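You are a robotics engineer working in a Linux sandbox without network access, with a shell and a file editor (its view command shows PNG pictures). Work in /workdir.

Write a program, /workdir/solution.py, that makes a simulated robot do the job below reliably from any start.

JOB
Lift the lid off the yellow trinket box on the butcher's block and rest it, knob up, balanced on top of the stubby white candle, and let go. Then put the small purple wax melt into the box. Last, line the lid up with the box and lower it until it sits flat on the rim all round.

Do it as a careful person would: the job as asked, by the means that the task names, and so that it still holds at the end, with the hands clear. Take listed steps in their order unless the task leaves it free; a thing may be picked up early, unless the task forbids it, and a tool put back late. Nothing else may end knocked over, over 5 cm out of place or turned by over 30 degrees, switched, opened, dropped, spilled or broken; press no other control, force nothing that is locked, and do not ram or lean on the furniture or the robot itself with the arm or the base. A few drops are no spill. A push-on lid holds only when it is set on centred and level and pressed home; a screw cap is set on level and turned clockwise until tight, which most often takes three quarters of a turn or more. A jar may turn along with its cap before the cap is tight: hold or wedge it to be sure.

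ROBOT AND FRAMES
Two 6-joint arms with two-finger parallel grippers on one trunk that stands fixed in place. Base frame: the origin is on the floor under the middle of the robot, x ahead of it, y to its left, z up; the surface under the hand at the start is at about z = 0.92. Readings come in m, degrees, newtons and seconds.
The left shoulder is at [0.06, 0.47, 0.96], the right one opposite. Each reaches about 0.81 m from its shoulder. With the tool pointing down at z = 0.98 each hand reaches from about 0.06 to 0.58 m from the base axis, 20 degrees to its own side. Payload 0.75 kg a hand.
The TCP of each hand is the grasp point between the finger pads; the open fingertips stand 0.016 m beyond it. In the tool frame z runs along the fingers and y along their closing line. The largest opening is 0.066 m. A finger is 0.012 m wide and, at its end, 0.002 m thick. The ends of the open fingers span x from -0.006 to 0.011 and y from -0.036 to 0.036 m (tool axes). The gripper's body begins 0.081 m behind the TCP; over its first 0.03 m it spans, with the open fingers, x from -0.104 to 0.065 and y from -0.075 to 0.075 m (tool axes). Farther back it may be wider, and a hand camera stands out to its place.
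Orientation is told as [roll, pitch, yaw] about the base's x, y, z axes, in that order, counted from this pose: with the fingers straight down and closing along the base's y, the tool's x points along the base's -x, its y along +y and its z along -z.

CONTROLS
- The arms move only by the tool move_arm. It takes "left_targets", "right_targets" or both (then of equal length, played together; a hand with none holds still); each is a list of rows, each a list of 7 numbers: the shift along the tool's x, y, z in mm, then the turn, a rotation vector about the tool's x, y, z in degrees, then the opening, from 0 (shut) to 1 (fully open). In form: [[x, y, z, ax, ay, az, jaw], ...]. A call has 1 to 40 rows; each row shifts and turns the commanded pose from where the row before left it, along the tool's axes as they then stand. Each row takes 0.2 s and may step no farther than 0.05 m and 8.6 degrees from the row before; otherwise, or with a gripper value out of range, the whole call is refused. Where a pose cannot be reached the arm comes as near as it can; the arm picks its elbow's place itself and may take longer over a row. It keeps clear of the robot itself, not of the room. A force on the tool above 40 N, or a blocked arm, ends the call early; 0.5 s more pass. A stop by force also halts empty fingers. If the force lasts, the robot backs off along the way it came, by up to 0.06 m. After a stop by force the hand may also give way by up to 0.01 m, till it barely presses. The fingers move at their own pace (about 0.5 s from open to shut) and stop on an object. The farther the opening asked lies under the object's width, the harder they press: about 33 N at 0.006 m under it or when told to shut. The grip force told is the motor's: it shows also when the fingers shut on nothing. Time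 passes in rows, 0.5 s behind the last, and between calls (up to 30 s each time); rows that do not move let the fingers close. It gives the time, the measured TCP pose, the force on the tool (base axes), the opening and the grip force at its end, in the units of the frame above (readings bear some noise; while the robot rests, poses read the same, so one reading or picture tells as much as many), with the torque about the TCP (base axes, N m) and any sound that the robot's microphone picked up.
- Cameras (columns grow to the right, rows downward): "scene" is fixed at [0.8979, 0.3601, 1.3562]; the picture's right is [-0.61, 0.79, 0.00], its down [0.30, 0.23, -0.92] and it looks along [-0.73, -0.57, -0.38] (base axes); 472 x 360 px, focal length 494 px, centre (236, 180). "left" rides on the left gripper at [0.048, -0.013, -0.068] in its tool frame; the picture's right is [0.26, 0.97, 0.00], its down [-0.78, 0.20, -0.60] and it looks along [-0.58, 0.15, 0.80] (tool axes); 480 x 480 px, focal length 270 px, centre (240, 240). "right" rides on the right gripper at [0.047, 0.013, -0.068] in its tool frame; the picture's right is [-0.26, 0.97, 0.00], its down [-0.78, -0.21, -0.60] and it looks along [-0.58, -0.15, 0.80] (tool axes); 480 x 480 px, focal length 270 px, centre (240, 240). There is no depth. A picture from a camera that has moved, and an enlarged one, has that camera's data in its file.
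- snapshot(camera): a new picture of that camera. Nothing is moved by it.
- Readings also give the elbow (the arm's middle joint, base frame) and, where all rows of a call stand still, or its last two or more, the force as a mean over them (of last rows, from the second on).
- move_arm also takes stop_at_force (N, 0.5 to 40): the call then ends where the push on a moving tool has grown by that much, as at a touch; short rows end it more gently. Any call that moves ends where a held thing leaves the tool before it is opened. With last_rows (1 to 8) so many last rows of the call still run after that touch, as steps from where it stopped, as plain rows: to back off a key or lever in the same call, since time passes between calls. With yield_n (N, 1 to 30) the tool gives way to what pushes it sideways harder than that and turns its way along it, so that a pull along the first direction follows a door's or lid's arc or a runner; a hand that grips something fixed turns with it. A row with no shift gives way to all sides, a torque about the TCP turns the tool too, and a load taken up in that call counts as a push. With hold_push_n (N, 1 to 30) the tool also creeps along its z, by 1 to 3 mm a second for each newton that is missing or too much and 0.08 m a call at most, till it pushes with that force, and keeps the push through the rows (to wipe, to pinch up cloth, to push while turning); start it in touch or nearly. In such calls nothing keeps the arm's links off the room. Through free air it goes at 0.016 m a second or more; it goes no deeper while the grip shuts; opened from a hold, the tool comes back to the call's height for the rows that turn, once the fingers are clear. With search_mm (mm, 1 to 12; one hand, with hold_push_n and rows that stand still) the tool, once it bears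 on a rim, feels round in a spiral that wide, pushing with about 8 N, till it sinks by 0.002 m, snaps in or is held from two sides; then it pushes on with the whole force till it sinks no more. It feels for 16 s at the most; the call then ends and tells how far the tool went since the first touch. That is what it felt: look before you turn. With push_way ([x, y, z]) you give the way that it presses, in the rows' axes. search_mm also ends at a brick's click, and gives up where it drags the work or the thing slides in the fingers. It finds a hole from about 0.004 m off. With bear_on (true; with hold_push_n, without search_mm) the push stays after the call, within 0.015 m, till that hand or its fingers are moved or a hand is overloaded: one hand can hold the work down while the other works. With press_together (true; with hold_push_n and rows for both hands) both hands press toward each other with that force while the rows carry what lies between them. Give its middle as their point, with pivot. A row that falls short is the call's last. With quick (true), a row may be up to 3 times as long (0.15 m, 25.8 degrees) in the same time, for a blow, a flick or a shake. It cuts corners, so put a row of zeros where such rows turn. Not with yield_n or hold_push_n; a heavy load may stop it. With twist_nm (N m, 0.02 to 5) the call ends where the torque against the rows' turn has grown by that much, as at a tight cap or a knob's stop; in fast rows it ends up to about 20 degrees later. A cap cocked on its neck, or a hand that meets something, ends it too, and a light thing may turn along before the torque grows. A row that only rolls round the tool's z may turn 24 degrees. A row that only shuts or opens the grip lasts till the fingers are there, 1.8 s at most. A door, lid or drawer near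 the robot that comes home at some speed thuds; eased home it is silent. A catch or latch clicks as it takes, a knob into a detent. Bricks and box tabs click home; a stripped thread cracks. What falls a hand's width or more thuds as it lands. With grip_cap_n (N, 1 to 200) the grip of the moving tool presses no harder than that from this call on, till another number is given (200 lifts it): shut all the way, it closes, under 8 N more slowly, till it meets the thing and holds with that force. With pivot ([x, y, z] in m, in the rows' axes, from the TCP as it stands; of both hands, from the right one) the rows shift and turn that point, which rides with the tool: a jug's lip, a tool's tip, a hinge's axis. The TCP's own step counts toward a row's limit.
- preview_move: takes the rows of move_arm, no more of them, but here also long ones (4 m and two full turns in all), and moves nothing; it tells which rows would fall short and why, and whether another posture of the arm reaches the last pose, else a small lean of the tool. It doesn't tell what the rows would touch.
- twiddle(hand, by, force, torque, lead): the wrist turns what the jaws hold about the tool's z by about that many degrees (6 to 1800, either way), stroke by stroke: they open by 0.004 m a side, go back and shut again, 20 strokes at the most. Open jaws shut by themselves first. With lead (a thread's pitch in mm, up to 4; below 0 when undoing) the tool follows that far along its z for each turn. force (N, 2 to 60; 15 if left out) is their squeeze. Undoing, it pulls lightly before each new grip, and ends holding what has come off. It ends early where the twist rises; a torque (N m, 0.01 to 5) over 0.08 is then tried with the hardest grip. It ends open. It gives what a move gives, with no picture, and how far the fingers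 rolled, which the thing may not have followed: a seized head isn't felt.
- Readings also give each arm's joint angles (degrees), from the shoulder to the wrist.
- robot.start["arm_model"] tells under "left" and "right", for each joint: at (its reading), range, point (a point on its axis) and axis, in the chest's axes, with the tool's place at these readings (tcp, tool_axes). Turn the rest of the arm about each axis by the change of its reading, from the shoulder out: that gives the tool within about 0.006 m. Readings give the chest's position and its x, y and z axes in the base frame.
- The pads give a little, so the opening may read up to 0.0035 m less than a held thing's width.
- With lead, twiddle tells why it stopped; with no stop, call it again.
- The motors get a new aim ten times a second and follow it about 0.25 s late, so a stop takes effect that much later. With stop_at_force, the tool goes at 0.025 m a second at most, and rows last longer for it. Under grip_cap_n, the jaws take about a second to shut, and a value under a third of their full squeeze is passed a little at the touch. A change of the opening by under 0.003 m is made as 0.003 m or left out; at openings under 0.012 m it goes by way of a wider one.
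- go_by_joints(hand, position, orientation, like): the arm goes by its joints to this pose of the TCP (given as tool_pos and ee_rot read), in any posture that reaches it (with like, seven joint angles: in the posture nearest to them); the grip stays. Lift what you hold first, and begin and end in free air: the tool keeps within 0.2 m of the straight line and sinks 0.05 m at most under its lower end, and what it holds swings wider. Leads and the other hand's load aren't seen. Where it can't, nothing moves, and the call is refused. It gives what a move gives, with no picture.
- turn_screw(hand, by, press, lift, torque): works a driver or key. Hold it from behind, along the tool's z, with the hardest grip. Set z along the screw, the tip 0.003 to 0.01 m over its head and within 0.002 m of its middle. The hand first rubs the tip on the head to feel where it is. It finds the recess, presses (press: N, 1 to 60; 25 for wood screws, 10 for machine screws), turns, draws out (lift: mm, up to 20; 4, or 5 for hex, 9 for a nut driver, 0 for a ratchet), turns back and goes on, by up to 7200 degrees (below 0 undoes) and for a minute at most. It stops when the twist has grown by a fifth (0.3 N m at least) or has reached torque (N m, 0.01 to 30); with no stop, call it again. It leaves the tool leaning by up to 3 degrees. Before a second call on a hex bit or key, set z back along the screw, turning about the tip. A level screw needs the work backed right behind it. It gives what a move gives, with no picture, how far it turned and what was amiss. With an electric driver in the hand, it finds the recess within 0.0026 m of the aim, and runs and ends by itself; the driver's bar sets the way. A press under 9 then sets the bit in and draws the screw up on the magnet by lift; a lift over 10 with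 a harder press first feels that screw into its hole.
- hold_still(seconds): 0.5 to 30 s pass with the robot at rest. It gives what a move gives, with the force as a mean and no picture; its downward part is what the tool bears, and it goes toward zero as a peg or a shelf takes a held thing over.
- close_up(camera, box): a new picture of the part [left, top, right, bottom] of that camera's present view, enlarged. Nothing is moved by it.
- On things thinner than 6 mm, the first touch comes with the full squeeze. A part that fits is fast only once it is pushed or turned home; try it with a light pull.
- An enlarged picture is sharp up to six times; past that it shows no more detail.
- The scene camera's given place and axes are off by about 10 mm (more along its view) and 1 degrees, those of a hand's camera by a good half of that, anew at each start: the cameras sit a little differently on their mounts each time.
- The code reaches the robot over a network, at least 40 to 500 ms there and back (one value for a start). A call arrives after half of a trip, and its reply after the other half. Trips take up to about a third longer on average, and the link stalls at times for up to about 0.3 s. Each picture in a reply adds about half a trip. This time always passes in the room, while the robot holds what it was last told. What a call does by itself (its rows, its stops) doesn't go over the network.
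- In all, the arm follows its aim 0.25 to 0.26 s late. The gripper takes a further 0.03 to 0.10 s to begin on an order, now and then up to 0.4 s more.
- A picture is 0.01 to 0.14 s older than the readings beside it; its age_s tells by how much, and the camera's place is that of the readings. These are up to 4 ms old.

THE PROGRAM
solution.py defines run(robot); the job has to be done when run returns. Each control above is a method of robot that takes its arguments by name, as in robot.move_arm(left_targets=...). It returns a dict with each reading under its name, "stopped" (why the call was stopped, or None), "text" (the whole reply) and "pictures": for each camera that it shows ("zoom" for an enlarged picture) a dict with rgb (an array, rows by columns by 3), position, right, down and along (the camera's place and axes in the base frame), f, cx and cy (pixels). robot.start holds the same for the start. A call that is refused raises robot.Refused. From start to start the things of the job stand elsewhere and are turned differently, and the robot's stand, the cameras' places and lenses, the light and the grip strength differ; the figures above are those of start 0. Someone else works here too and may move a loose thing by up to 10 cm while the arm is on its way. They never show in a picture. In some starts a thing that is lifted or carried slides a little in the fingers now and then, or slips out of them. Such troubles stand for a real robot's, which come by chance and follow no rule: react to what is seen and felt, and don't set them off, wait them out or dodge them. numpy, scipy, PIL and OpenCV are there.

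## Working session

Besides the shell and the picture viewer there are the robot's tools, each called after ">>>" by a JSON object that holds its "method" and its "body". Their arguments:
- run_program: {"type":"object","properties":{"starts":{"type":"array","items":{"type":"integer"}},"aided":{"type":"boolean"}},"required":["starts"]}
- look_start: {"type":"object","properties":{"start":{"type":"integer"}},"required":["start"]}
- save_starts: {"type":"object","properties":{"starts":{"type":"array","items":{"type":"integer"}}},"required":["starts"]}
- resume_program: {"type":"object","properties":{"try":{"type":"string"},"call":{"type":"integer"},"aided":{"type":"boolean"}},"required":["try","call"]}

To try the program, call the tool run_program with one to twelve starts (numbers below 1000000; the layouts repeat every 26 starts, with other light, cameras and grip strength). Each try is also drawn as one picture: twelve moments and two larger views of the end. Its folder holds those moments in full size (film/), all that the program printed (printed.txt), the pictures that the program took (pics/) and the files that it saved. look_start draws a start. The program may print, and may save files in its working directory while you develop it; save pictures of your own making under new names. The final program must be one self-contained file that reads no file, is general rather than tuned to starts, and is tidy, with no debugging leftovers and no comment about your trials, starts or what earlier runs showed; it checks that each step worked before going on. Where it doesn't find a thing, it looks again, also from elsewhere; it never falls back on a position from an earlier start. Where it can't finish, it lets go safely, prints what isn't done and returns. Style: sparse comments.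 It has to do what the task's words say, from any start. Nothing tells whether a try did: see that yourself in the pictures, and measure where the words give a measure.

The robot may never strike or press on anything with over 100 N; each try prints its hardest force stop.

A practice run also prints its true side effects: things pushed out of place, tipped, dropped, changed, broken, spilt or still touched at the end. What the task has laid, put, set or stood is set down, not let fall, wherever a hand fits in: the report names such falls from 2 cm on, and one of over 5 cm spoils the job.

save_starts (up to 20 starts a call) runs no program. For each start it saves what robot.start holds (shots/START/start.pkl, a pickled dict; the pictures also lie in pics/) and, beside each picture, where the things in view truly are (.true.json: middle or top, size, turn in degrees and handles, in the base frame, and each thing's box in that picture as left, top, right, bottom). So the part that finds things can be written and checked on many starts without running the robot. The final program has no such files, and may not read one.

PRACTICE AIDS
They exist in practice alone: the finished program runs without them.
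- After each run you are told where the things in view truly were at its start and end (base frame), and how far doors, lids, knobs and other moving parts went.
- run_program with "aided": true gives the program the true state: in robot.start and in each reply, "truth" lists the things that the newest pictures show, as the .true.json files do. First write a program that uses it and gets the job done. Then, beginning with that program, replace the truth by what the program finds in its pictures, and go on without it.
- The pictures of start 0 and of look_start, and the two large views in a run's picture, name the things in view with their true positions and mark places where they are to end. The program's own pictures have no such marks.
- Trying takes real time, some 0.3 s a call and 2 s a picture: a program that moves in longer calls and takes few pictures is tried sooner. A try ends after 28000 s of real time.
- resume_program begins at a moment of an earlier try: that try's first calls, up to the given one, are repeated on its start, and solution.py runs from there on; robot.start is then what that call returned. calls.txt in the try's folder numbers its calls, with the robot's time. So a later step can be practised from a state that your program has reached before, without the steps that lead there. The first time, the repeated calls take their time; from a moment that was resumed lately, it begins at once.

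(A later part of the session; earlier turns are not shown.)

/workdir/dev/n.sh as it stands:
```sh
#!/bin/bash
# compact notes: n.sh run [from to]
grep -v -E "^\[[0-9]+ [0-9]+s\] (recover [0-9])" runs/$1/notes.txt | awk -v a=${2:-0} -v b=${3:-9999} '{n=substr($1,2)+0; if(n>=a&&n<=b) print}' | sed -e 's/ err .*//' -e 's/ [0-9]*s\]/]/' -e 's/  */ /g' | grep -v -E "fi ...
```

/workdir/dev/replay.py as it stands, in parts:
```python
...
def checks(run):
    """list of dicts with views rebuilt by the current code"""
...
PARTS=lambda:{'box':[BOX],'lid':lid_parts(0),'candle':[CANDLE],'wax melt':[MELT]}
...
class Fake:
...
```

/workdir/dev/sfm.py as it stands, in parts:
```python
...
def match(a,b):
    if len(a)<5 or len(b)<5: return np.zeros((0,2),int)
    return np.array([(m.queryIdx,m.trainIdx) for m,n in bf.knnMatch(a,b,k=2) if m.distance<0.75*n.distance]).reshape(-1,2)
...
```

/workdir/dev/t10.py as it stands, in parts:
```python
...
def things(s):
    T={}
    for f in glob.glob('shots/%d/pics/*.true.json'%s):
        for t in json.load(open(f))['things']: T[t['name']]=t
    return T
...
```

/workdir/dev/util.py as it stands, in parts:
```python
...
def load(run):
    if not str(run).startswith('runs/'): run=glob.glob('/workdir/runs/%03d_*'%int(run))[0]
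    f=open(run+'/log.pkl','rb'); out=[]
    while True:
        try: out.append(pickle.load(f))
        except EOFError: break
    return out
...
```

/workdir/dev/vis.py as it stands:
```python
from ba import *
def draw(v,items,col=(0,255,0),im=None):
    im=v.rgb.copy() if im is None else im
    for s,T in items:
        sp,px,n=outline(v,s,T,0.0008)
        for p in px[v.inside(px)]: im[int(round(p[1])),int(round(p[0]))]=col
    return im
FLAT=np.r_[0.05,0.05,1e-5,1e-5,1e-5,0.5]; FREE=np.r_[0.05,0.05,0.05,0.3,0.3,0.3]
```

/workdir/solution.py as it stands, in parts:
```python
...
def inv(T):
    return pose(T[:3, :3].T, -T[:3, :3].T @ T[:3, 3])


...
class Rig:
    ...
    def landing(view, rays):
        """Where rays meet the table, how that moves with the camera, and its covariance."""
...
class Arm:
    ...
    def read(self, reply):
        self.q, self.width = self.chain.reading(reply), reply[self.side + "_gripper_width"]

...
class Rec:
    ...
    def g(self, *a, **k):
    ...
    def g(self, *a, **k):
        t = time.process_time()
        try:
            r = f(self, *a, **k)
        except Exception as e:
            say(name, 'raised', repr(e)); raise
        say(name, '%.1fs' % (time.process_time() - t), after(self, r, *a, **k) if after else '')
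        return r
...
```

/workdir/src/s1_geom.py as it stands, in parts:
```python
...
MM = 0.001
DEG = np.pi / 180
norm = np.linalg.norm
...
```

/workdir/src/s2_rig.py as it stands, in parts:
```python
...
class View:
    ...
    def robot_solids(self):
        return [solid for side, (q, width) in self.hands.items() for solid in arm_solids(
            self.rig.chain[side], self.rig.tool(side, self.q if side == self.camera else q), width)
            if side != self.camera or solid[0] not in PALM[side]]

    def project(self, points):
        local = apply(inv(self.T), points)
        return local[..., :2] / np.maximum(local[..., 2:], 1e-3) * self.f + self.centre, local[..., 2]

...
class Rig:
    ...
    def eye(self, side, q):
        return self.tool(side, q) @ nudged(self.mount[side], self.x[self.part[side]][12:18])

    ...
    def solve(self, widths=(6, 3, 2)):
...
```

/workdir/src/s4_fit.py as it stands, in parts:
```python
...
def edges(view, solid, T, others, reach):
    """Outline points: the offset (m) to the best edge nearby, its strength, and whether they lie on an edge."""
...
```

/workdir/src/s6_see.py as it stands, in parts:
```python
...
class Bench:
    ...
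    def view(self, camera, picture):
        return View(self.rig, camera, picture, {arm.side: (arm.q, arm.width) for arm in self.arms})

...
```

```bash
cd /workdir; cp -r src src_v2; for r in runs/012_* runs/013_*; do echo "== $r"; grep -E "RESULT|raised|choose|search" $r/notes.txt | grep -v "^\[31 " | sed -e 's/ [0-9]*s\]/]/' -e 's/  */ /g' -e 's/place [0-9.]*s RESULT//' -e 's/ yaw / y/g' -e 's/ tilt / t/g' | cut -c1-150; done | head -150
```

```text
== runs/012_start0
[32] search 1.1s closed box q 0.98 cov 565 (536.2 -116.0 920.0) y0.3 t0.0
[32] search 0.7s candle q 0.92 cov 319 (380.1 7.5 920.0) y0.0 t0.0
[32] search 0.5s wax melt q 0.88 cov 150 (350.5 -91.1 920.0) y0.0 t0.0
[32] choose 4.1s lid right c14.7 L25 h9>-11 to (380.1 7.5 1005.0) y0.3 t0.0
[66]  lid on candle (0.8 0.2 85.4) y0.4 t0.2
[66] choose 0.3s wax melt right c3.6 L25 h7>53 to (536.2 -109.6 925.0) y30.3 t0.0
[71] pick raised Setback('not where it was expected: wax melt')
[80] search 0.1s wax melt q 0.87 cov 51 (350.1 -90.9 920.3) y-0.0 t0.0
[80] choose 0.3s wax melt right c3.6 L25 h7>53 to (536.2 -109.6 925.0) y30.3 t0.0
[113]  lid on candle (0.8 0.2 85.4) y0.4 t0.2; wax melt on box (-0.3 7.4 5.1) y29.5 t0.0
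[113] choose 0.2s lid right c2.2 L25 h-11>9 to (536.0 -113.5 955.0) y0.7 t0.0
[147]  lid on box (0.1 0.4 35.3) y-0.4 t0.2; wax melt on box (-0.3 7.4 5.1) y29.5 t0.0
== runs/012_start25
[65]  lid on candle (1.0 0.7 85.2) y59.7 t0.2
[65] choose 0.6s wax melt left c12.5 L25 h85>-22 to (567.6 74.6 927.9) y-89.9 t10.0
[70] pick raised Setback('not where it was expected: wax melt')
[79] search 0.5s wax melt q 0.78 cov 60 (336.8 -23.7 920.0) y-0.0 t0.0
[79] choose 0.8s wax melt left c11.3 L25 h16>-22 to (567.6 74.6 927.9) y-15.7 t10.0
[117]  lid on candle (1.0 0.7 85.2) y59.7 t0.2; wax melt on box (25.8 -6.0 5.0) y-15.0 t0.0
[117] choose 0.3s lid left c4.0 L30 h56>-7 to (542.3 77.5 955.0) y-0.6 t0.0
[150]  lid on box (0.5 -0.1 35.2) y-0.2 t0.4; wax melt on box (25.8 -6.0 5.0) y-15.0 t0.0
== runs/012_start5
[65]  lid on candle (-1.1 -0.1 85.0) y-30.3 t0.2
[65] choose 0.8s wax melt left c12.0 L15 h0>-45 to (545.1 131.2 930.7) y-21.8 t20.0
[99]  lid on candle (-1.1 -0.1 85.0) y-30.3 t0.2; wax melt on box (4.1 -1.1 5.3) y-21.3 t0.0
[99] choose 0.2s lid left c2.7 L25 h-20>20 to (540.3 132.1 955.0) y0.0 t0.0
[132]  lid on box (0.7 0.6 35.2) y0.2 t0.3; wax melt on box (4.1 -1.1 5.3) y-21.3 t0.0
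== runs/012_start8
[62]  lid on candle (-1.0 -1.5 85.1) y14.9 t0.1
[62] choose 0.5s wax melt right c6.5 L35 h8>21 to (508.5 41.3 927.9) y25.4 t10.0
[98]  lid on candle (-1.0 -1.5 85.1) y14.9 t0.1; wax melt on box (10.7 12.5 4.9) y25.3 t0.0
[98] choose 0.3s lid left c2.4 L30 h-3>0 to (496.9 31.6 955.0) y0.1 t0.0
[133]  lid on box (1.3 -1.5 35.2) y-0.2 t0.2; wax melt on box (10.7 12.5 4.9) y25.3 t0.0
== runs/013_start11
[64]  lid on candle (1.0 -0.3 85.0) y14.6 t0.1
[64] choose 0.3s wax melt right c5.7 L35 h4>21 to (510.2 40.8 927.9) y25.4 t10.0
[101]  lid on candle (1.0 -0.3 85.0) y14.6 t0.1; wax melt on box (18.8 10.1 5.0) y25.1 t0.0
[101] choose 0.3s lid left c2.3 L30 h-5>1 to (490.6 30.6 955.0) y0.3 t0.0
[133]  lid on box (-1.2 -1.2 35.0) y-0.3 t0.0; wax melt on box (18.8 10.1 5.0) y25.1 t0.0
== runs/013_start14
[64]  lid on candle (0.3 -1.2 85.4) y29.7 t0.3
[64] choose 0.5s wax melt left c2.4 L20 h-0>-45 to (554.3 124.6 927.9) y-20.5 t10.0
[69] pick raised Setback('not where it was expected: wax melt')
[78] search 0.1s wax melt q 0.85 cov 51 (403.6 23.4 919.7) y0.0 t0.0
[78] choose 0.3s wax melt left c2.4 L15 h-8>-45 to (554.1 126.0 927.9) y-20.5 t10.0
[113]  lid on candle (0.3 -1.2 85.4) y29.7 t0.3; wax melt on box (10.2 -2.3 5.0) y-20.3 t0.0
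[113] choose 0.3s lid left c1.9 L25 h0>-10 to (543.3 128.5 955.0) y-0.1 t0.0
[147]  lid on box (-0.3 -0.7 35.3) y0.2 t0.2; wax melt on box (10.2 -2.3 5.0) y-20.3 t0.0
== runs/013_start15
[65]  lid on candle (1.5 -0.3 85.2) y15.1 t0.3
[65] choose 0.3s wax melt right c6.3 L35 h2>21 to (508.4 41.7 927.9) y25.5 t10.0
[107]  lid on candle (1.5 -0.3 85.2) y15.1 t0.3; wax melt on box (11.0 11.1 5.1) y25.6 t0.0
[107] choose 0.3s lid left c2.3 L30 h-4>0 to (496.8 31.7 955.0) y0.2 t0.0
[138]  lid on box (0.8 0.9 35.1) y0.5 t0.1; wax melt on box (11.0 11.1 5.1) y25.6 t0.0
== runs/013_start16
[65]  lid on candle (0.7 0.1 85.4) y45.2 t0.2
[65] choose 0.4s wax melt left c2.9 L15 h-17>-38 to (493.5 74.9 925.0) y-5.1 t0.0
[104]  lid on candle (0.7 0.1 85.4) y45.2 t0.2; wax melt on box (2.6 -5.1 5.3) y-4.5 t0.0
[104] choose 0.3s lid left c2.2 L20 h41>-3 to (491.2 80.5 955.0) y-0.1 t0.0
[136]  lid on box (1.1 0.5 35.5) y0.3 t0.4; wax melt on box (2.6 -5.1 5.3) y-4.5 t0.0
== runs/013_start17
[65]  lid on candle (-0.9 -0.4 85.2) y-15.1 t0.4
[65] choose 0.5s wax melt right c6.6 L35 h130>21 to (507.2 42.8 927.9) y-109.8 t10.0
[98]  lid on candle (-0.9 -0.4 85.2) y-15.1 t0.4; wax melt on box (19.3 10.7 5.1) y-109.9 t0.0
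[98] choose 0.2s lid left c3.9 L40 h-11>16 to (487.5 31.5 955.0) y0.6 t0.0
[136]  lid on box (1.3 -0.7 35.2) y-0.1 t0.3; wax melt on box (19.3 10.7 5.1) y-109.9 t0.0
== runs/013_start18
[65]  lid on candle (-0.4 -0.3 85.2) y-15.2 t0.5
[65] choose 0.5s wax melt left c4.9 L5 h-30>-37 to (483.3 87.5 927.9) y10.1 t10.0
[103]  lid on candle (-0.4 -0.3 85.2) y-15.2 t0.5; wax melt on box (-5.9 0.4 4.9) y10.1 t0.0
[103] choose 0.2s lid left c2.0 L20 h-13>12 to (488.0 86.6 955.0) y0.1 t0.0
[135]  lid on box (0.8 -0.1 35.2) y0.1 t0.3; wax melt on box (-5.9 0.4 4.9) y10.1 t0.0
== runs/013_start2
[62]  lid on candle (0.4 0.4 85.2) y-15.1 t0.2
[62] choose 0.4s wax melt left c4.3 L15 h11>-44 to (484.2 28.2 927.9) y-45.4 t10.0
[96]  lid on candle (0.4 0.4 85.2) y-15.1 t0.2; wax melt on box (-6.0 -4.9 5.2) y-45.3 t0.0
[96] choose 0.2s lid left c3.2 L35 h-13>16 to (489.1 31.7 955.0) y0.2 t0.0
[131]  lid on box (-0.4 -1.2 35.5) y-0.4 t0.4; wax melt on box (-6.0 -4.9 5.2) y-45.3 t0.0
== runs/013_start20
[65]  lid on candle (-0.9 -0.7 85.3) y30.1 t0.3
[65] choose 0.5s wax melt left c6.2 L35 h-2>-31 to (554.0 71.7 927.9) y-10.2 t10.0
[70] pick raised Setback('not where it was expected: wax melt')
[79] search 0.1s wax melt q 0.90 cov 31 (314.7 -83.1 920.1) y-0.0 t0.0
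[79] choose 0.5s wax melt left c3.7 L25 h5>-31 to (549.1 76.1 927.9) y-10.2 t10.0
[114]  lid on candle (-0.9 -0.7 85.3) y30.1 t0.3; wax melt on box (15.0 -6.6 4.9) y-10.4 t0.0
[114] choose 0.3s lid left c2.6 L30 h21>-5 to (534.6 82.1 955.0) y0.4 t0.0
[147]  lid on box (0.1 -0.7 35.3) y-0.3 t0.1; wax melt on box (15.0 -6.6 4.9) y-10.4 t0.0
== runs/013_start3
[32] search 1.5s closed box q 0.94 cov 640 (540.8 -118.9 920.0) y-0.1 t0.0
[32] search 0.9s candle q 0.96 cov 395 (442.7 -5.0 920.0) y-0.0 t0.0
[32] search 0.6s wax melt q 0.92 cov 146 (323.9 -98.3 919.9) y-0.0 t0.0
[32] choose 6.1s lid right c12.4 L30 h9>-6 to (442.7 -5.0 1005.0) y-0.1 t0.0
[68]  lid on candle (-0.5 -0.3 85.1) y-0.3 t0.0
[68] choose 0.4s wax melt right c3.5 L25 h5>43 to (545.9 -109.4 925.0) y19.9 t0.0
[102]  lid on candle (-0.5 -0.3 85.1) y-0.3 t0.0; wax melt on box (5.6 9.5 5.0) y20.1 t0.0
[102] choose 0.2s lid right c2.6 L30 h-6>9 to (539.8 -119.6 955.0) y-0.4 t0.0
[134]  lid on box (1.3 1.8 35.3) y-0.5 t0.3; wax melt on box (5.6 9.5 5.0) y20.1 t0.0
== runs/013_start4
[62]  lid on candle (-0.3 -0.1 85.3) y14.7 t0.4
[62] choose 0.5s wax melt left c3.4 L25 h-1>-31 to (559.2 72.3 927.9) y-10.5 t10.0
[98]  lid on candle (-0.3 -0.1 85.3) y14.7 t0.4; wax melt on box (13.4 -7.0 4.9) y-10.1 t0.0
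[98] choose 0.3s lid left c2.5 L30 h2>9 to (545.4 78.2 955.0) y-0.0 t0.0
[131]  lid on box (1.7 -1.9 35.3) y-0.0 t0.2; wax melt on box (13.4 -7.0 4.9) y-10.1 t0.0
== runs/013_start6
[67]  lid on candle (0.2 -0.4 85.2) y-0.7 t0.3
[67] choose 0.3s wax melt left c3.9 L25 h5>-31 to (555.1 65.8 927.9) y-26.0 t10.0
[80] pick raised Setback('not where it was expected: wax melt')
[89] search 0.4s wax melt none
[94] search 0.2s wax melt q 0.88 cov 23 (323.5 49.9 920.4) y-0.0 t0.0
[94] choose 0.5s wax melt left c3.8 L25 h-2>-31 to (555.1 65.8 927.9) y-10.9 t10.0
[132]  lid on candle (0.2 -0.4 85.2) y-0.7 t0.3; wax melt on box (15.9 -5.7 5.0) y-10.6 t0.0
[132] choose 0.2s lid left c2.7 L35 h-8>9 to (541.3 71.9 955.0) y-0.6 t0.0
[168]  lid on box (0.5 -0.8 35.0) y0.1 t0.3; wax melt on box (15.9 -5.7 5.0) y-10.6 t0.0
== runs/013_start9
[63]  lid on candle (-0.9 -0.2 85.4) y-15.5 t0.1
[63] choose 0.5s wax melt left c4.1 L25 h-0>-32 to (562.9 68.3 927.9) y-10.9 t10.0
[100]  lid on candle (-0.9 -0.2 85.4) y-15.5 t0.1; wax melt on box (13.7 -8.5 5.7) y-9.8 t0.0
[100] choose 0.2s lid left c3.1 L35 h-26>8 to (549.5 73.7 955.0) y-0.8 t0.0
[136]  lid on box (1.7 -0.7 35.4) y0.4 t0.2; wax melt on box (13.7 -8.5 5.7) y-9.8 t0.0
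```

```bash
cd /workdir && dev/n.sh 013_start6 60 150
```

```text
[60] lower 0.0s off (-0.3 -0.8 1.2)(0.0 0.1 -0.1)
[61] touch_down 0.0s off (0.0 -0.6 0.6)(-0.0 0.0 0.1)
[63] set_jaws 0.0s left to 36: 35.5 at (610.2 244.0 1045.2)
[67] fit candle q 0.93 cov 42 n3 (613.5 242.2 920.0) yaw -0.0 tilt 0.0 d (-0.1 0.0 0.0) (0.0 0.0 0.0)
[67] fit lid q 0.94 cov 92 n3 (613.7 241.8 1005.2) yaw -0.7 tilt 0.3 d (0.1 0.2 0.2) (0.3 -0.2 -0.2)
[67] place 2.4s RESULT lid on candle (0.2 -0.4 85.2) yaw -0.7 tilt 0.3
[67] choose 0.3s wax melt left c3.9 L25 h5>-31 to (555.1 65.8 927.9) yaw -26.0 tilt 10.0
[72] fit box q 0.83 cov 46 n3 (541.5 71.5 920.0) yaw -0.8 tilt 0.0 d (0.5 -0.5 0.0) (-0.0 -0.0 -0.2)
[72] fit wax melt q 0.95 cov 70 n3 (421.9 33.8 919.9) yaw 0.0 tilt 0.0 d (0.0 -0.3 -0.0) (0.0 0.0 0.0)
[76] lower 0.0s off (-0.2 0.4 0.1)(-0.1 -0.0 0.1)
[77] fit wax melt q 0.00 cov 24 n1 (421.6 34.4 919.9) yaw 0.0 tilt 0.0 d (-0.3 0.6 -0.0) (0.0 0.0 0.0)
[80] fit box q 0.79 cov 35 n3 (541.3 71.4 920.0) yaw -0.8 tilt 0.0 d (0.3 -0.6 0.0) (-0.0 -0.0 -0.2)
[80] fit wax melt q 0.01 cov 60 n3 (421.9 34.5 919.9) yaw 0.0 tilt 0.0 d (-0.0 0.7 -0.0) (0.0 0.0 0.0)
[80] pick raised Setback('not where it was expected: wax melt')
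[89] fit box q 0.95 cov 86 n3 (541.3 71.6 920.0) yaw -0.5 tilt 0.0 d (0.3 -0.4 0.0) (-0.0 -0.0 0.0)
[89] search 0.4s wax melt none
[94] fit box q 0.93 cov 41 n3 (541.6 71.7 920.0) yaw -0.5 tilt 0.0 d (0.6 -0.4 0.0) (0.0 -0.0 0.1)
[94] search 0.2s wax melt q 0.88 cov 23 (323.5 49.9 920.4) yaw -0.0 tilt 0.0
[94] choose 0.5s wax melt left c3.8 L25 h-2>-31 to (555.1 65.8 927.9) yaw -10.9 tilt 10.0
[99] fit wax melt q 0.95 cov 72 n3 (323.1 50.2 920.1) yaw 0.0 tilt 0.0 d (-0.4 0.3 -0.3) (0.0 0.0 0.0)
[103] lower 0.0s off (-0.1 0.3 0.3)(0.1 -0.0 0.2)
[104] fit wax melt q 0.87 cov 25 n1 (322.9 50.7 920.0) yaw 0.0 tilt 0.0 d (-0.2 0.5 -0.1) (0.0 0.0 0.0)
[106] set_jaws 0.0s left to 0: 32.6 at (322.3 51.6 941.0)
[107] pick 1.3s width 32.6
[114] fit box q 0.95 cov 85 n3 (541.2 71.8 920.0) yaw -0.5 tilt 0.0 d (0.2 -0.3 -0.0) (-0.0 -0.0 0.1)
[114] fit candle q 0.78 cov 11 n3 (613.5 242.4 920.0) yaw -0.0 tilt 0.0 d (-0.0 0.2 0.0) (0.0 0.0 0.0)
[114] fit wax melt* q 0.89 cov 48 n3 (557.0 65.5 974.9) yaw -10.9 tilt 9.8 d (0.6 -1.3 -0.5) (0.0 0.0 0.0)
[119] lower 0.0s off (-0.4 0.8 -0.9)(0.2 0.1 0.1)
[122] fit box q 0.94 cov 80 n3 (541.4 71.8 920.0) yaw -0.5 tilt 0.0 d (0.2 0.0 -0.0) (-0.0 -0.0 0.0)
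[122] fit lid q -0.00 cov -0 n3 (613.7 241.8 1005.2) yaw -0.7 tilt 0.4 d (-0.0 -0.0 -0.0) (0.0 0.0 -0.0)
[122] fit wax melt* q 0.89 cov 26 n3 (554.5 66.1 935.6) yaw -10.8 tilt 10.0 d (-0.4 -0.5 0.6) (0.0 0.0 0.0)
[124] lower 0.0s off (-0.9 -0.3 -0.4)(0.2 0.3 0.0)
[126] touch_down 0.0s off (1.6 0.5 0.0)(-0.2 -0.0 -0.3)
[128] set_jaws 0.0s left to 41: 40.7 at (553.8 67.5 948.7)
[132] fit box q 0.92 cov 92 n3 (541.3 71.9 920.0) yaw -0.6 tilt 0.0 d (-0.2 0.1 0.0) (-0.0 -0.0 -0.1)
[132] fit wax melt q 0.81 cov 22 n3 (557.1 66.0 925.0) yaw -11.1 tilt 0.0 d (0.0 0.0 0.0) (0.0 0.0 0.0)
[132] place 3.8s RESULT lid on candle (0.2 -0.4 85.2) yaw -0.7 tilt 0.3; wax melt on box (15.9 -5.7 5.0) yaw -10.6 tilt 0.0
[132] choose 0.2s lid left c2.7 L35 h-8>9 to (541.3 71.9 955.0) yaw -0.6 tilt 0.0
[138] fit candle q 0.91 cov 40 n3 (613.4 242.6 920.0) yaw -0.0 tilt 0.0 d (-0.2 0.4 0.0) (0.0 0.0 0.0)
[138] fit lid q 0.93 cov 90 n3 (613.6 242.4 1005.0) yaw -0.5 tilt 0.3 d (-0.2 0.6 -0.2) (0.0 0.1 0.2)
[142] lower 0.0s off (-0.7 -0.3 -0.5)(0.2 -0.1 -0.1)
[145] set_jaws 0.0s left to 0: 16.6 at (610.0 243.2 1042.7)
[146] pick 1.2s width 16.6
```

```bash
cd /workdir && dev/n.sh 012_start0 66 90; cat dev/replay.py | head -80; python dev/replay.py runs/012_start0 71
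```

```text
[66] fit candle q 0.87 cov 43 n3 (379.8 7.4 920.0) yaw -0.0 tilt 0.0 d (-0.1 0.1 0.0) (0.0 0.0 0.0)
[66] fit lid q 0.92 cov 82 n3 (380.7 7.6 1005.4) yaw 0.4 tilt 0.2 d (0.1 -0.0 0.4) (-0.1 0.2 0.2)
[66] place 2.8s RESULT lid on candle (0.8 0.2 85.4) yaw 0.4 tilt 0.2
[66] choose 0.3s wax melt right c3.6 L25 h7>53 to (536.2 -109.6 925.0) yaw 30.3 tilt 0.0
[71] fit box q 0.73 cov 11 n3 (535.5 -116.0 920.0) yaw 0.2 tilt 0.0 d (-0.6 0.0 0.0) (-0.0 0.0 -0.1)
[71] fit candle q 0.81 cov 60 n3 (380.9 8.3 920.0) yaw -0.0 tilt 0.0 d (1.0 0.9 0.0) (0.0 0.0 0.0)
[71] fit lid q 0.74 cov 53 n3 (381.6 8.1 1005.9) yaw 0.5 tilt 0.6 d (0.9 0.5 0.5) (0.6 0.2 0.1)
[71] fit wax melt q 0.49 cov 68 n3 (350.6 -91.0 920.2) yaw 0.0 tilt 0.0 d (0.1 0.1 0.2) (0.0 0.0 0.0)
[71] pick raised Setback('not where it was expected: wax melt')
[80] fit box q 0.87 cov 49 n3 (535.2 -115.0 920.0) yaw 0.7 tilt 0.0 d (-1.0 1.0 -0.0) (-0.0 0.0 0.4)
[80] fit candle q 0.95 cov 63 n3 (379.4 7.8 920.0) yaw -0.0 tilt 0.0 d (-0.5 0.4 0.0) (0.0 0.0 0.0)
[80] fit lid q 0.96 cov 81 n3 (380.2 7.6 1005.4) yaw 0.6 tilt 0.1 d (-0.5 0.1 -0.0) (0.1 -0.1 0.2)
[80] search 0.1s wax melt q 0.87 cov 51 (350.1 -90.9 920.3) yaw -0.0 tilt 0.0
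[80] choose 0.3s wax melt right c3.6 L25 h7>53 to (536.2 -109.6 925.0) yaw 30.3 tilt 0.0
[85] fit box q 0.66 cov 11 n3 (535.0 -115.7 920.0) yaw 0.3 tilt 0.0 d (-1.2 0.3 0.0) (-0.0 0.0 0.0)
[85] fit candle q 0.82 cov 53 n3 (380.2 8.3 920.0) yaw -0.0 tilt 0.0 d (0.3 0.9 0.0) (0.0 0.0 0.0)
[85] fit lid q 0.90 cov 50 n3 (380.5 7.8 1005.4) yaw 0.7 tilt 0.3 d (-0.2 0.2 -0.0) (0.2 0.0 0.3)
[85] fit wax melt q 0.67 cov 68 n3 (350.0 -90.8 920.1) yaw -0.0 tilt 0.0 d (-0.1 0.2 -0.3) (0.0 0.0 0.0)
[89] lower 0.0s off (-0.9 0.4 -0.2)(0.1 0.1 -0.0)
[90] fit wax melt q 0.87 cov 19 n1 (349.7 -91.3 920.1) yaw -0.0 tilt 0.0 d (-0.3 -0.5 -0.0) (0.0 0.0 0.0)
from vis import *
import os, copy
def rd(path):
    f=open(path,'rb'); out=[]
    while True:
        try: out.append(pickle.load(f))
        except EOFError: return out
def checks(run):
    """list of dicts with views rebuilt by the current code"""
    L=load(run); rig0=Rig(L[0][2]); rig0.sift=rig0.matcher=None; out=[]
    for c in rd(run+'/checks.pkl'):
        rig=copy.copy(rig0); rig.x=c['x']; c['views']=[]; c['rig']=rig
        for n,k,r in L[c['first']+1:c['last']+1]:
            for cam,p in r['pictures'].items():
                v=View(rig,k['camera'],p,c['hands'])
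                for cc,g,sl in c['slack']:
                    if cc==v.camera and np.allclose(g,v.given): v.slack=sl
                c['views'].append(v)
        out.append(c)
    return out
PARTS=lambda:{'box':[BOX],'lid':lid_parts(0),'candle':[CANDLE],'wax melt':[MELT]}
def overlay(c,robot=True,when='after'):
    ims=[]; P=PARTS()
    for v in c['views']:
        im=v.rgb.copy()
        for name in P:
            T=c[when][name] if c[when][name] is not None else c['before'][name]
            if T is not None: draw(v,[(p,T) for p in P[name]],im=im)
        if robot: draw(v,v.robot_solids(),(255,0,0),im)
        ims.append(im)
    return ims
class Fake:
    class Refused(Exception): pass
    def __init__(s,L): s.L=L; s.start=L[0][2]; s.i=0
    def __getattr__(s,name):
        def call(**kw):
            s.i+=1; n,k,r=s.L[s.i]; assert n==name,(s.i,n,name); return r
        return call
def rerun(run,src=None):
    L=load(run); g={}; code=open(src or run+'/solution.py').read(); os.makedirs('/tmp/rr',exist_ok=True); os.chdir('/tmp/rr')
    try: exec(compile(code,'sol','exec'),g); g['run'](Fake(L))
    finally: os.chdir('/workdir')
if __name__=='__main__':
    run=sys.argv[1]; C=checks(run); want=[int(a) for a in sys.argv[2:]]
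    if not want: print([(c['last'],c['needed']) for c in C])
    else:
        ims=[];lab=[]
        for c in C:
            if c['last'] in want:
                o=overlay(c); o+=[np.zeros_like(o[0])]*(3-len(o)); ims+=o; lab+=[c['last']]*3
        mont(ims,3,labels=lab)
```

View /workdir/v.png

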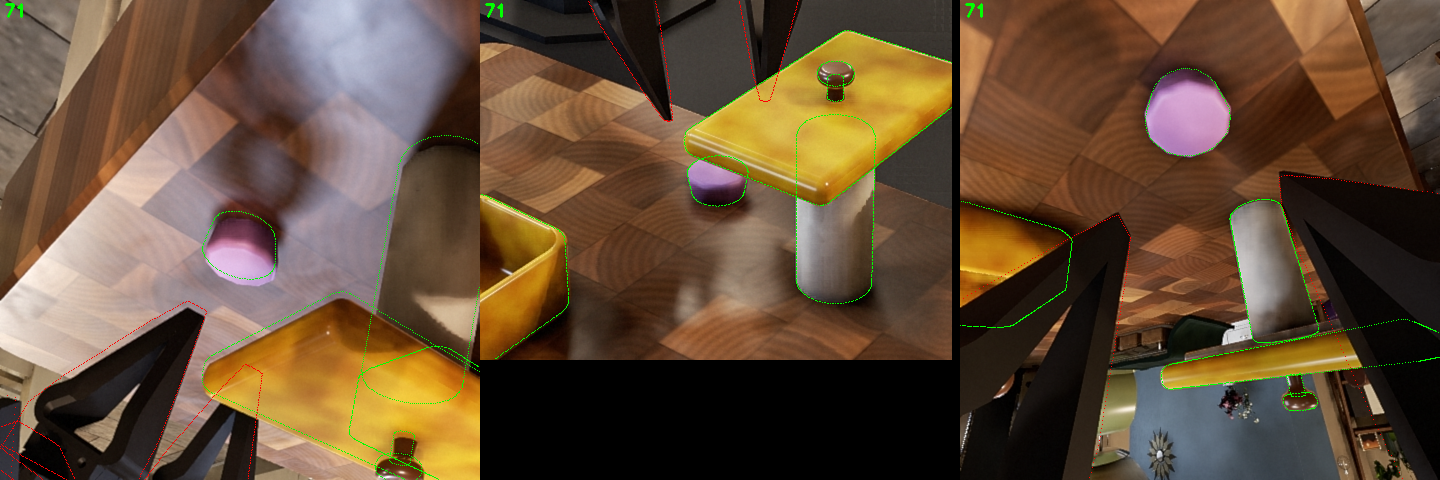

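```bash
cd /workdir && cat dev/vis.py dev/util.py | head -70; cat dev/ds.py | head -50
```

```text
from ba import *
def draw(v,items,col=(0,255,0),im=None):
    im=v.rgb.copy() if im is None else im
    for s,T in items:
        sp,px,n=outline(v,s,T,0.0008)
        for p in px[v.inside(px)]: im[int(round(p[1])),int(round(p[0]))]=col
    return im
FLAT=np.r_[0.05,0.05,1e-5,1e-5,1e-5,0.5]; FREE=np.r_[0.05,0.05,0.05,0.3,0.3,0.3]
import sys,pickle,glob,numpy as np,cv2
sys.path.insert(0,'/workdir/src')
np.set_printoptions(precision=2,suppress=True,linewidth=200)
def load(run):
    if not str(run).startswith('runs/'): run=glob.glob('/workdir/runs/%03d_*'%int(run))[0]
    f=open(run+'/log.pkl','rb'); out=[]
    while True:
        try: out.append(pickle.load(f))
        except EOFError: break
    return out
def mont(ims,cols,name='/workdir/v.png',size=None,labels=None):
    ims=[np.ascontiguousarray(i if i.ndim==3 else np.dstack([i]*3)) for i in ims]
    if size: ims=[cv2.resize(i,(size,int(size*i.shape[0]/i.shape[1])),interpolation=cv2.INTER_AREA) for i in ims]
    h=max(i.shape[0] for i in ims); w=max(i.shape[1] for i in ims)
    ims=[np.pad(i,((0,h-i.shape[0]),(0,w-i.shape[1]),(0,0))) for i in ims]
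    for k,i in enumerate(ims): cv2.putText(i,str(labels[k] if labels else k),(4,16),0,0.55,(0,255,0),2)
    while len(ims)%cols: ims.append(np.zeros_like(ims[0]))
    cv2.imwrite(name,np.vstack([np.hstack(ims[i:i+cols]) for i in range(0,len(ims),cols)])[:,:,::-1])
from replay import *
def mkthings():
    j=Job.__new__(Job); Job.make_things(j) if hasattr(Job,'make_things') else None
    return j
def new_things():
    job=Job(Fake([('start',{},pickle.load(open('/workdir/shots/0/start.pkl','rb')))]))
    return {t.name:t for t in job.things}
RUNS={'runs/010_start1':999,'runs/011_start0':130,'runs/011_start2':200,'runs/011_start3':60,'runs/011_start4':200,'runs/011_start9':200,'runs/011_start13':999}
def cases(runs=RUNS):
    TH=new_things()
    for run,last in runs.items():
        for c in checks(run):
            if c['last']>last: break
            for n,t in TH.items(): t.put(c['before'][n])
            yield run,c,TH
def others(TH,t): return [s for o in TH.values() if o is not t and o.T is not None for s in o.solids()]
```

```bash
cd /workdir && cat > dev/t20.py <<'E'
# per-view misregistration: 2D image shift (in mm at the thing) that best fits all outlines, given the poses after the check
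from replay import *
import glob
def shift(view, things):
    P=PARTS(); rows=[]; 
    base=view.slack.copy(); rig=view.rig
    tot=np.zeros(2); q0=None
    for it,reach in enumerate((4,4,2.5,1.5,1)):
        A=np.eye(2)*1e-2; b=np.zeros(2); hits=[]; dep=[]
        for n,T in things.items():
            oth=view.robot_solids()+[(p,U) for m,U in things.items() if m!=n for p in P[m]]
            for part in P[n]:
                f=edges(view,part,T,oth+[(p,T) for p in P[n] if p is not part],reach*MM)
                if f is None: continue
                spots,pixels,normals,noise,offset,strength,hit=f
                sc=view.f/view.project(spots)[1]
                w=strength/(1+(offset/np.maximum(.6*reach*MM,noise))**2)**2
                A+=normals.T@(normals*w[:,None]); b+=normals.T@(w*offset*sc); hits+=list(hit); dep+=list(sc)
        if len(hits)<20: return None
        if q0 is None: q0=np.mean(hits)
        d=np.linalg.solve(A,b); view.centre=view.centre+d; tot+=d
    view.centre=view.centre-tot
    return tot/np.mean(dep)*1000, q0, np.mean(hits), tot/view.f/DEG
if __name__=='__main__':
  for run in sorted(glob.glob('runs/01[23]_*')):
    out=[]
    for c in checks(run):
        if len(c['views'])<3 or not c['needed'] or c['needed'][0] not in PARTS(): continue
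        th={n:(T if T is not None else c['before'][n]) for n,T in c['after'].items()}
        th={n:T for n,T in th.items() if T is not None and n in c['needed']}
        r=[shift(v,th) for v in c['views']]
        out.append('%d:'%c['last']+'/'.join('%.1f'%norm(x[0]) if x else '-' for x in r))
    print(run[5:],' '.join(out),flush=True)
E
python dev/t20.py
```

```text
012_start0 37:0.3/0.3/0.4 51:0.1/0.1/0.6 58:0.1/0.2/0.5 66:0.0/0.1/0.3 71:3.4/0.2/0.2 85:1.3/0.3/0.1 99:0.3/0.0/0.5 105:0.4/0.7/0.3 113:0.5/0.6/0.3 119:0.5/0.2/0.3 132:0.2/0.3/0.4 138:0.1/0.3/0.2 147:0.2/0.2/0.1
012_start25 36:0.2/0.2/0.2 52:0.0/0.3/0.2 58:0.0/0.6/0.3 65:0.1/0.4/0.2 70:1.3/2.1/0.3 84:0.0/0.0/0.0 99:0.3/0.1/0.4 105:0.1/0.4/0.4 117:0.2/0.3/0.3 123:0.2/0.2/0.3 136:0.1/0.0/0.4 141:0.1/0.0/0.3 150:0.1/0.1/0.3
012_start5 36:0.1/0.1/0.2 49:0.1/0.2/0.1 56:0.0/0.1/0.2 65:0.1/0.1/0.2 70:0.1/0.3/0.4 84:0.2/0.1/0.3 91:0.1/0.2/0.4 99:0.2/0.2/0.1 105:0.1/0.1/0.3 117:0.1/0.3/0.2 123:0.1/0.3/0.1 132:0.1/0.1/0.2
012_start8 36:0.3/0.0/0.3 49:0.1/0.1/0.5 55:0.1/0.1/0.3 62:0.1/0.1/0.2 67:0.2/0.1/0.1 81:0.3/0.1/0.2 91:0.1/0.4/0.2 98:0.2/0.3/0.2 104:0.2/0.1/0.3 119:0.1/0.2/0.7 125:0.1/0.2/0.4 133:0.1/0.1/0.1
013_start11 36:0.2/0.2/0.1 50:0.2/0.2/0.2 55:0.2/0.2/0.2 64:0.1/0.2/0.3 69:0.2/0.1/0.1 83:0.1/0.3/0.1 93:0.2/0.4/0.1 101:0.2/0.3/0.2 107:0.1/0.1/0.2 120:0.0/0.1/0.3 126:0.1/0.1/0.2 133:0.0/0.1/0.2
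013_start14 36:0.1/0.2/0.2 50:-/0.0/0.3 56:-/0.1/0.2 64:-/0.1/0.2 69:0.9/0.3/2.3 84:0.1/0.0/0.1 97:0.3/0.1/0.2 105:0.3/0.2/0.2 113:0.1/0.2/0.1 119:-/0.1/0.1 134:0.0/0.3/0.2 140:0.0/0.3/0.2 147:0.1/0.3/0.3
013_start15 36:0.2/-/0.2 51:0.1/0.2/0.3 58:0.1/0.1/0.3 65:0.1/0.1/0.4 70:0.3/0.2/0.1 86:0.3/0.5/0.1 98:0.1/0.7/0.3 107:0.3/0.7/0.3 113:0.2/0.2/0.4 126:0.0/-/0.2 131:0.1/-/0.3 138:0.1/-/0.1
013_start16 36:0.1/0.1/0.2 49:0.1/0.3/0.4 56:0.1/0.2/0.2 65:0.1/0.1/0.3 70:0.1/0.1/0.2 86:0.1/0.1/0.4 96:0.0/0.2/0.2 104:0.0/0.1/0.0 110:0.1/0.1/0.3 123:0.0/0.1/0.3 127:0.0/0.1/0.1 136:0.0/0.1/0.1
013_start17 36:0.1/0.2/0.1 52:0.1/0.1/0.2 58:0.1/0.2/0.6 65:0.1/0.1/0.2 70:0.0/0.2/0.2 84:0.8/0.2/0.3 89:0.8/0.4/0.6 98:0.2/0.3/0.2 104:0.0/0.2/0.0 119:0.1/0.2/0.2 125:0.1/0.2/0.0 136:0.0/0.1/0.2
013_start18 36:0.2/0.4/0.3 50:0.0/0.2/0.1 56:0.1/0.1/0.2 65:0.0/0.1/0.2 70:0.2/0.3/0.5 85:0.3/0.4/0.3 91:0.7/0.5/0.8 103:0.6/0.2/0.4 110:0.1/0.1/0.1 122:0.2/0.4/0.0 127:0.3/0.4/0.1 135:0.2/0.8/0.2
013_start2 36:0.2/0.1/0.3 50:0.2/0.0/0.2 55:0.1/0.1/0.3 62:0.2/0.1/0.0 67:0.2/0.1/0.2 81:0.2/0.2/0.8 89:0.0/0.3/0.0 96:0.2/0.2/0.3 102:0.3/0.3/0.3 115:0.1/0.4/0.0 123:0.1/0.4/0.3 131:0.1/0.2/0.1
013_start20 36:0.2/0.1/0.3 49:0.1/0.3/0.4 57:0.2/0.2/0.3 65:0.1/0.2/0.3 70:0.6/0.9/0.6 84:0.1/0.3/0.2 98:0.0/0.2/0.3 104:0.1/0.1/0.3 114:0.0/0.1/0.0 120:0.2/0.2/0.3 135:0.2/0.2/0.1 139:0.2/0.2/0.2 147:0.1/0.3/0.0
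013_start3 37:0.3/0.1/0.4 52:0.1/0.0/0.1 61:0.2/0.0/0.1 68:0.2/0.0/0.2 73:0.2/0.1/0.2 88:0.2/0.1/0.3 94:0.2/0.1/0.5 102:0.2/0.2/0.3 108:0.2/0.1/0.4 121:0.1/0.1/0.0 126:0.1/0.1/0.1 134:0.0/0.1/0.2
013_start4 36:0.3/0.1/0.1 49:0.3/0.3/0.4 55:0.4/0.2/0.6 62:0.2/0.2/0.1 67:0.2/0.1/0.2 81:0.2/0.1/0.3 88:0.1/0.1/0.3 98:0.0/0.2/0.0 104:0.3/0.2/0.2 117:0.1/0.3/0.2 123:0.1/0.3/0.2 131:0.1/0.2/0.1
013_start6 36:0.3/0.2/0.1 52:0.1/0.1/0.3 59:0.1/0.0/0.2 67:0.0/0.1/0.2 72:0.3/0.2/0.3 80:0.9/1.2/0.5 80:0.6/0.9/1.2/0.5 99:0.2/0.2/0.2 114:0.3/0.3/0.3 122:0.2/0.2/0.1 132:0.1/0.2/0.0 138:0.1/0.1/0.1 151:0.1/0.3/0.6 158:0.1/0.3/0.6 168:0.1/0.1/0.1
013_start9 36:0.4/0.2/0.3 49:0.2/0.2/0.2 55:0.1/0.2/0.4 63:0.1/0.2/0.4 68:0.5/0.2/0.6 83:0.3/0.1/0.5 90:0.1/0.1/0.1 100:0.4/0.1/0.4 106:0.1/0.1/0.0 121:0.2/0.3/0.8 126:0.2/0.3/0.8 136:0.1/0.2/0.0
```

```bash
cd /workdir && cat > dev/t21.py <<'E'
from replay import *
import sys
run=sys.argv[1]
L=load(run); g={}; code=open(run+'/solution.py').read(); os.makedirs('/tmp/rr',exist_ok=True); os.chdir('/tmp/rr')
exec(compile(code,'sol','exec'),g)
B=g['Bench']; old=B.learn
def learn(self,views,*a):
    r=old(self,views,*a); rig=self.rig; s=[]
    for v in views:
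        if v not in rig.views: s.append('%s none'%v.camera); continue
        k=rig.views.index(v); n=m=0
        for i,j,ri,rj in rig.pairs:
            if k in (i,j):
                xi,_,Ci=rig.landing(rig.views[i],ri); xj,_,Cj=rig.landing(rig.views[j],rj); e=(xi-xj)[...,None]
                mis=e.transpose(0,2,1)@np.linalg.inv(Ci+Cj)@e; n+=(mis<6).sum(); m+=len(mis)
        s.append('%s %d/%d'%(v.camera[0],n,m)+(' q%s'%np.degrees(v.q).round(0) if v.q is not None and len(views)<5 else ''))
    print(g['_rec'].n,'; '.join(s)); return r
B.learn=learn
g['run'](Fake(L))
E
python dev/t21.py runs/012_start0
```

```text
32 l 482/482; r 238/238; s 301/301; l 466/468; l 329/329; l 305/305; l 492/492; l 323/324; l 129/130; s 139/140; r 473/473; r 465/466; r 400/400; r 446/446; r 480/480; r 202/202; s 204/204
37 l 13/13 q[ 38.  26.  60.  32.  51. -40.]; s 149/149
51 l 109/110 q[ 24.   3.  84.  49.  73. -73.]; s 98/98
58 l 109/110 q[ 24.   3.  84.  49.  73. -73.]; s 105/105
66 l 140/149 q[ 24.   2.  84.  49.  73. -73.]; s 110/110
71 l 0/12 q[ 59. -28. 118.   7.  38.  -6.]; s 112/114
Setback: not where it was expected: wax melt.
80 l 447/449 q[ 74.   0.  86. -16.  60.  34.]; r 638/641 q[50. -0. 83.  2. 80. -4.]; s 280/280
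85 l 19/24 q[ 59. -15. 114.   8.  29.  -6.]; s 148/148
99 l 73/99 q[ 33.  15.  75.  37.  50. -47.]; s 185/185
105 l 110/149 q[ 33.  15.  75.  37.  50. -47.]; s 164/164
113 l 149/207 q[ 33.  15.  75.  37.  50. -47.]; s 164/164
119 l 170/237 q[ 24.   4.  82.  49.  73. -73.]; s 117/117
132 l 221/225 q[ 45. -19.  93.   9.  54.  -7.]; s 181/181
138 l 362/372 q[ 46. -19.  93.   9.  54.  -7.]; s 192/193
147 l 479/512 q[ 46. -19.  93.   9.  54.  -7.]; s 241/241
Done.
```

```bash
cd /workdir && cat > dev/t21.py <<'E'
from replay import *
import sys
from t20 import shift
def one(run):
    L=load(run); g={}; code=open(run+'/solution.py').read(); os.makedirs('/tmp/rr%d'%os.getpid(),exist_ok=True); 
    C={c['last']:c for c in checks(run)}
    os.chdir('/tmp/rr%d'%os.getpid())
    exec(compile(code,'sol','exec'),g)
    B=g['Bench']; old=B.learn; out=[]
    def learn(self,views,*a):
        r=old(self,views,*a); rig=self.rig; s=[]
        if len(views)>2: return r
        for v in views:
            if v.camera=='scene': continue
            n=m=0
            if v in rig.views:
                k=rig.views.index(v)
                for i,j,ri,rj in rig.pairs:
                    if k in (i,j):
                        xi,_,Ci=rig.landing(rig.views[i],ri); xj,_,Cj=rig.landing(rig.views[j],rj); e=(xi-xj)[...,None]
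                        mis=e.transpose(0,2,1)@np.linalg.inv(Ci+Cj)@e; n+=(mis<6).sum(); m+=len(mis)
            out.append((g['_rec'].n+1,n,m,np.degrees(v.q).round(0)))
        return r
    B.learn=learn
    import io,contextlib
    with contextlib.redirect_stdout(io.StringIO()): g['run'](Fake(L))
    os.chdir('/workdir')
    for call,n,m,q in out:
        c=C.get(call) or C.get(call-1)
        th={k:(T if T is not None else c['before'][k]) for k,T in c['after'].items() if k in c['needed']}
        if any(c['after'][k] is None for k in c['needed']) and 'start0' not in run: continue
        r=shift(c['views'][-3],th)
        if n<30 or n<0.8*m or (r and norm(r[0])>0.6): print(run[5:],call,'%d/%d'%(n,m),'%.1f'%norm(r[0]) if r else '-',q,flush=True)
for run in sys.argv[1:]: one(run)
E
(python dev/t21.py runs/012_* runs/013_start1[14567] > /tmp/a.txt 2>&1 & python dev/t21.py runs/013_start18 runs/013_start[23469] runs/013_start20 > /tmp/b.txt 2>&1; wait); cat /tmp/a.txt /tmp/b.txt
```

```text
012_start0 38 13/13 0.3 [ 38.  26.  60.  32.  51. -40.]
012_start0 72 0/12 3.4 [ 59. -28. 118.   7.  38.  -6.]
012_start0 86 19/24 1.3 [ 59. -15. 114.   8.  29.  -6.]
012_start0 100 73/99 0.3 [ 33.  15.  75.  37.  50. -47.]
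012_start0 106 110/149 0.4 [ 33.  15.  75.  37.  50. -47.]
012_start0 114 149/207 0.5 [ 33.  15.  75.  37.  50. -47.]
012_start0 120 170/237 0.5 [ 24.   4.  82.  49.  73. -73.]
012_start8 68 42/116 0.2 [ 40.  16.  77.  30.  51. -44.]
012_start8 82 133/173 0.3 [ 18.  14.  67.  33.  81. -59.]
013_start11 84 49/67 0.1 [ 17.  15.  66.  35.  80. -61.]
013_start17 85 40/42 0.8 [ 40. -19. 113.   5.  36.  -8.]
013_start17 90 35/40 0.8 [ 40. -19. 113.   5.  36.  -8.]
013_start17 99 82/109 0.2 [ 41. -19. 113.   5.  36.  -8.]
013_start18 92 588/591 0.7 [ 28.  24.  61.  36.  74. -68.]
013_start18 104 642/645 0.6 [ 28.  24.  61.  36.  74. -68.]
013_start3 62 96/148 0.2 [ 24.  14.  69.  45.  77. -67.]
013_start3 69 162/206 0.2 [ 24.  13.  69.  45.  77. -67.]
```

```bash
cd /workdir && python - <<'E'
import glob,re,numpy as np
for run in sorted(glob.glob('runs/01[23]_*')):
    o=[]
    for l in open(run+'/notes.txt'):
        m=re.match(r'\[(\d+).*fit (\w+( melt)?)\*\s+q (\S+) cov\s+(\S+).* d \((.*?)\) \((.*?)\)',l)
        if m:
            d=np.array(m[6].split(),float); r=np.array(m[7].split(),float)
            o.append('%s q%s c%s %.1f/%.1f'%(m[2][0],m[4][1:],m[5],np.linalg.norm(d),np.linalg.norm(r)))
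    print(run[9:],' | '.join(o))
E
grep -h "touch_down" runs/01[23]_*/notes.txt | sed 's/.*off //' | tr '\n' ' ' | cut -c1-2500
```

```text
start0 l q.90 c54 0.4/0.8 | l q.87 c42 0.8/0.1 | w q.81 c41 1.0/0.0 | w q.68 c16 0.9/0.0 | l q.90 c55 0.8/0.1 | l q.87 c50 0.4/0.1
start25 l q.91 c31 0.5/0.4 | l q.85 c23 0.3/0.1 | w q.84 c27 0.9/0.0 | w q.70 c7 0.6/0.0 | l q.82 c45 0.2/0.6 | l q.77 c41 0.3/0.2
start5 l q.91 c50 1.7/0.5 | l q.89 c46 0.3/0.1 | w q.84 c42 1.0/0.0 | w q.89 c30 0.5/0.0 | l q.90 c52 0.6/0.8 | l q.87 c45 0.2/0.2
start8 l q.81 c25 1.2/0.2 | l q.79 c31 0.8/0.2 | w q.90 c32 0.4/0.0 | w q.66 c11 0.6/0.0 | l q.89 c59 1.1/0.5 | l q.92 c49 0.4/0.1
start11 l q.80 c65 1.2/0.4 | l q.85 c70 0.2/0.1 | w q.83 c34 0.9/0.0 | w q.86 c21 0.9/0.0 | l q.92 c50 0.8/0.1 | l q.93 c52 0.2/0.1
start14 l q.61 c42 0.9/0.4 | l q.66 c43 0.2/0.1 | w q.76 c52 0.9/0.0 | w q.85 c32 0.5/0.0 | l q.89 c60 1.0/0.2 | l q.87 c58 0.1/0.1
start15 l q.83 c28 0.9/0.4 | l q.88 c30 0.2/0.1 | w q.77 c28 0.1/0.0 | w q.76 c10 0.6/0.0 | l q.92 c39 0.9/0.7 | l q.90 c36 0.1/0.2
start16 l q.89 c32 1.1/0.5 | l q.84 c33 0.4/0.2 | w q.89 c42 0.3/0.0 | w q.79 c27 0.4/0.0 | l q.93 c59 0.4/0.8 | l q.94 c58 0.3/0.2
start17 l q.77 c64 0.9/0.7 | l q.90 c64 0.3/0.1 | w q.76 c30 1.8/0.0 | w q.72 c12 1.3/0.0 | l q.87 c59 0.3/1.4 | l q.80 c51 0.2/0.3
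start18 l q.79 c16 5.3/9.9 | l q.79 c20 2.1/3.9 | w q.80 c33 0.4/0.0 | w q.80 c22 0.8/0.0 | l q.71 c21 0.8/0.7 | l q.76 c18 0.4/0.3
start2 l q.89 c54 1.6/0.5 | l q.82 c53 0.5/0.1 | w q.78 c45 0.9/0.0 | w q.73 c27 0.7/0.0 | l q.93 c52 0.4/0.9 | l q.89 c51 0.2/0.4
start20 l q.90 c53 0.7/0.3 | l q.88 c52 0.4/0.0 | w q.68 c37 1.6/0.0 | w q.33 c31 1.9/0.0 | l q.91 c47 1.2/0.5 | l q.91 c47 0.4/0.1
start3 l q.79 c67 0.5/0.1 | l q.85 c65 0.4/0.1 | w q.87 c37 0.9/0.0 | w q.79 c14 0.3/0.0 | l q.86 c45 4.8/3.6 | l q.93 c45 0.4/0.1
start4 l q.84 c38 0.2/0.2 | l q.86 c39 0.4/0.1 | w q.92 c40 0.2/0.0 | w q.86 c23 0.9/0.0 | l q.86 c42 1.0/0.3 | l q.84 c38 0.5/0.4
start6 l q.81 c51 0.8/0.1 | l q.93 c52 0.4/0.2 | w q.89 c48 1.5/0.0 | w q.89 c26 0.9/0.0 | l q.87 c45 0.2/1.0 | l q.84 c44 0.4/0.6
start9 l q.93 c60 1.2/0.8 | l q.88 c63 0.4/0.7 | w q.76 c40 0.7/0.0 | w q.83 c26 0.8/0.0 | l q.73 c41 0.7/0.4 | l q.70 c36 0.8/0.5
(0.5 0.2 -0.1)(0.1 -0.2 -0.0) (0.0 0.9 0.3)(0.6 0.1 -0.2) (-0.2 0.3 0.2)(0.2 -0.1 -0.2) (0.6 0.1 0.0)(0.0 -0.1 -0.2) (0.1 -0.9 -0.1)(-0.4 -0.2 0.1) (0.9 -0.2 0.5)(-0.2 -0.4 -0.1) (-0.8 -0.4 0.7)(-0.2 -0.3 -0.2) (-0.4 -0.3 -0.3)(-0.1 -0.2 0.2) (0.7 0.1 -0.2)(-0.0 -0.1 -0.0) (-0.4 -0.8 -0.3)(0.1 0.2 0.1) (-0.5 0.3 -0.3)(0.3 -0.1 -0.2) (1.3 -0.6 0.2)(-0.5 -0.4 -0.0) (1.0 -1.1 0.1)(-0.3 0.2 -0.2) (0.0 -0.3 0.7)(0.1 -0.1 -0.2) (-0.3 0.2 0.1)(-0.4 -0.2 -0.1) (0.3 -1.1 0.3)(-0.0 0.0 -0.5) (-0.0 -0.2 0.3)(0.2 0.1 0.0) (-0.1 -0.6 -0.0)(-0.4 -0.2 0.1) (0.9 -0.6 0.0)(-0.0 -0.4 0.1) (0.3 -0.3 1.3)(0.0 -0.4 0.2) (0.5 -0.0 0.3)(-0.2 -0.4 0.0) (0.5 0.3 0.2)(-0.0 -0.2 0.2) (-0.2 0.3 0.5)(-0.3 -0.4 0.5) (0.6 0.3 0.5)(-0.1 -0.1 0.2) (-0.5 -0.1 0.3)(-0.1 -0.2 -0.2) (0.2 0.4 -0.8)(0.4 -0.4 0.0) (0.9 -0.1 0.0)(-0.2 -0.3 0.2) (-0.6 -0.6 0.5)(0.0 -0.4 -0.3) (-0.2 0.3 -0.9)(-0.2 0.1 -0.0) (0.1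 -0.2 0.1)(-0.2 -0.2 -0.0) (0.2 0.7 -0.2)(0.1 0.0 0.2) (0.4 -0.5 0.1)(-0.2 -0.3 0.1) (-0.2 -0.9 0.2)(-0.4 -0.4 -0.2) (0.8 -1.1 0.4)(-0.3 -0.6 -0.2) (0.9 0.2 2.5)(-0.3 -0.2 0.1) (0.4 -1.2 -0.2)(-0.5 -0.3 -0.0) (-0.7 -0.5 0.0)(-0.0 -0.1 -0.0) (0.5 0.7 -0.1)(0.1 -0.0 -0.0) (1.2 0.9 -0.1)(0.2 -0.4 0.1) (0.7 -0.1 -0.3)(0.1 -0.3 -0.1) (-0.2 -0.8 0.2)(-0.5 -0.3 0.2) (1.4 -1.0 0.4)(-0.4 -0.3 -0.1) (0.0 -0.6 0.6)(-0.0 0.0 0.1) (1.6 0.5 0.0)(-0.2 -0.0 -0.3) (-0.4 -0.9 0.0)(-0.2 -0.0 -0.1) (0.4 -0.2 0.5)(0.1 0.1 -0.1) (0.1 -1.0 0.4)(-0.3 -0.0 0.1) (0.9 -0.5 0.7)(-0.3 -0.4 -0.0) 
```

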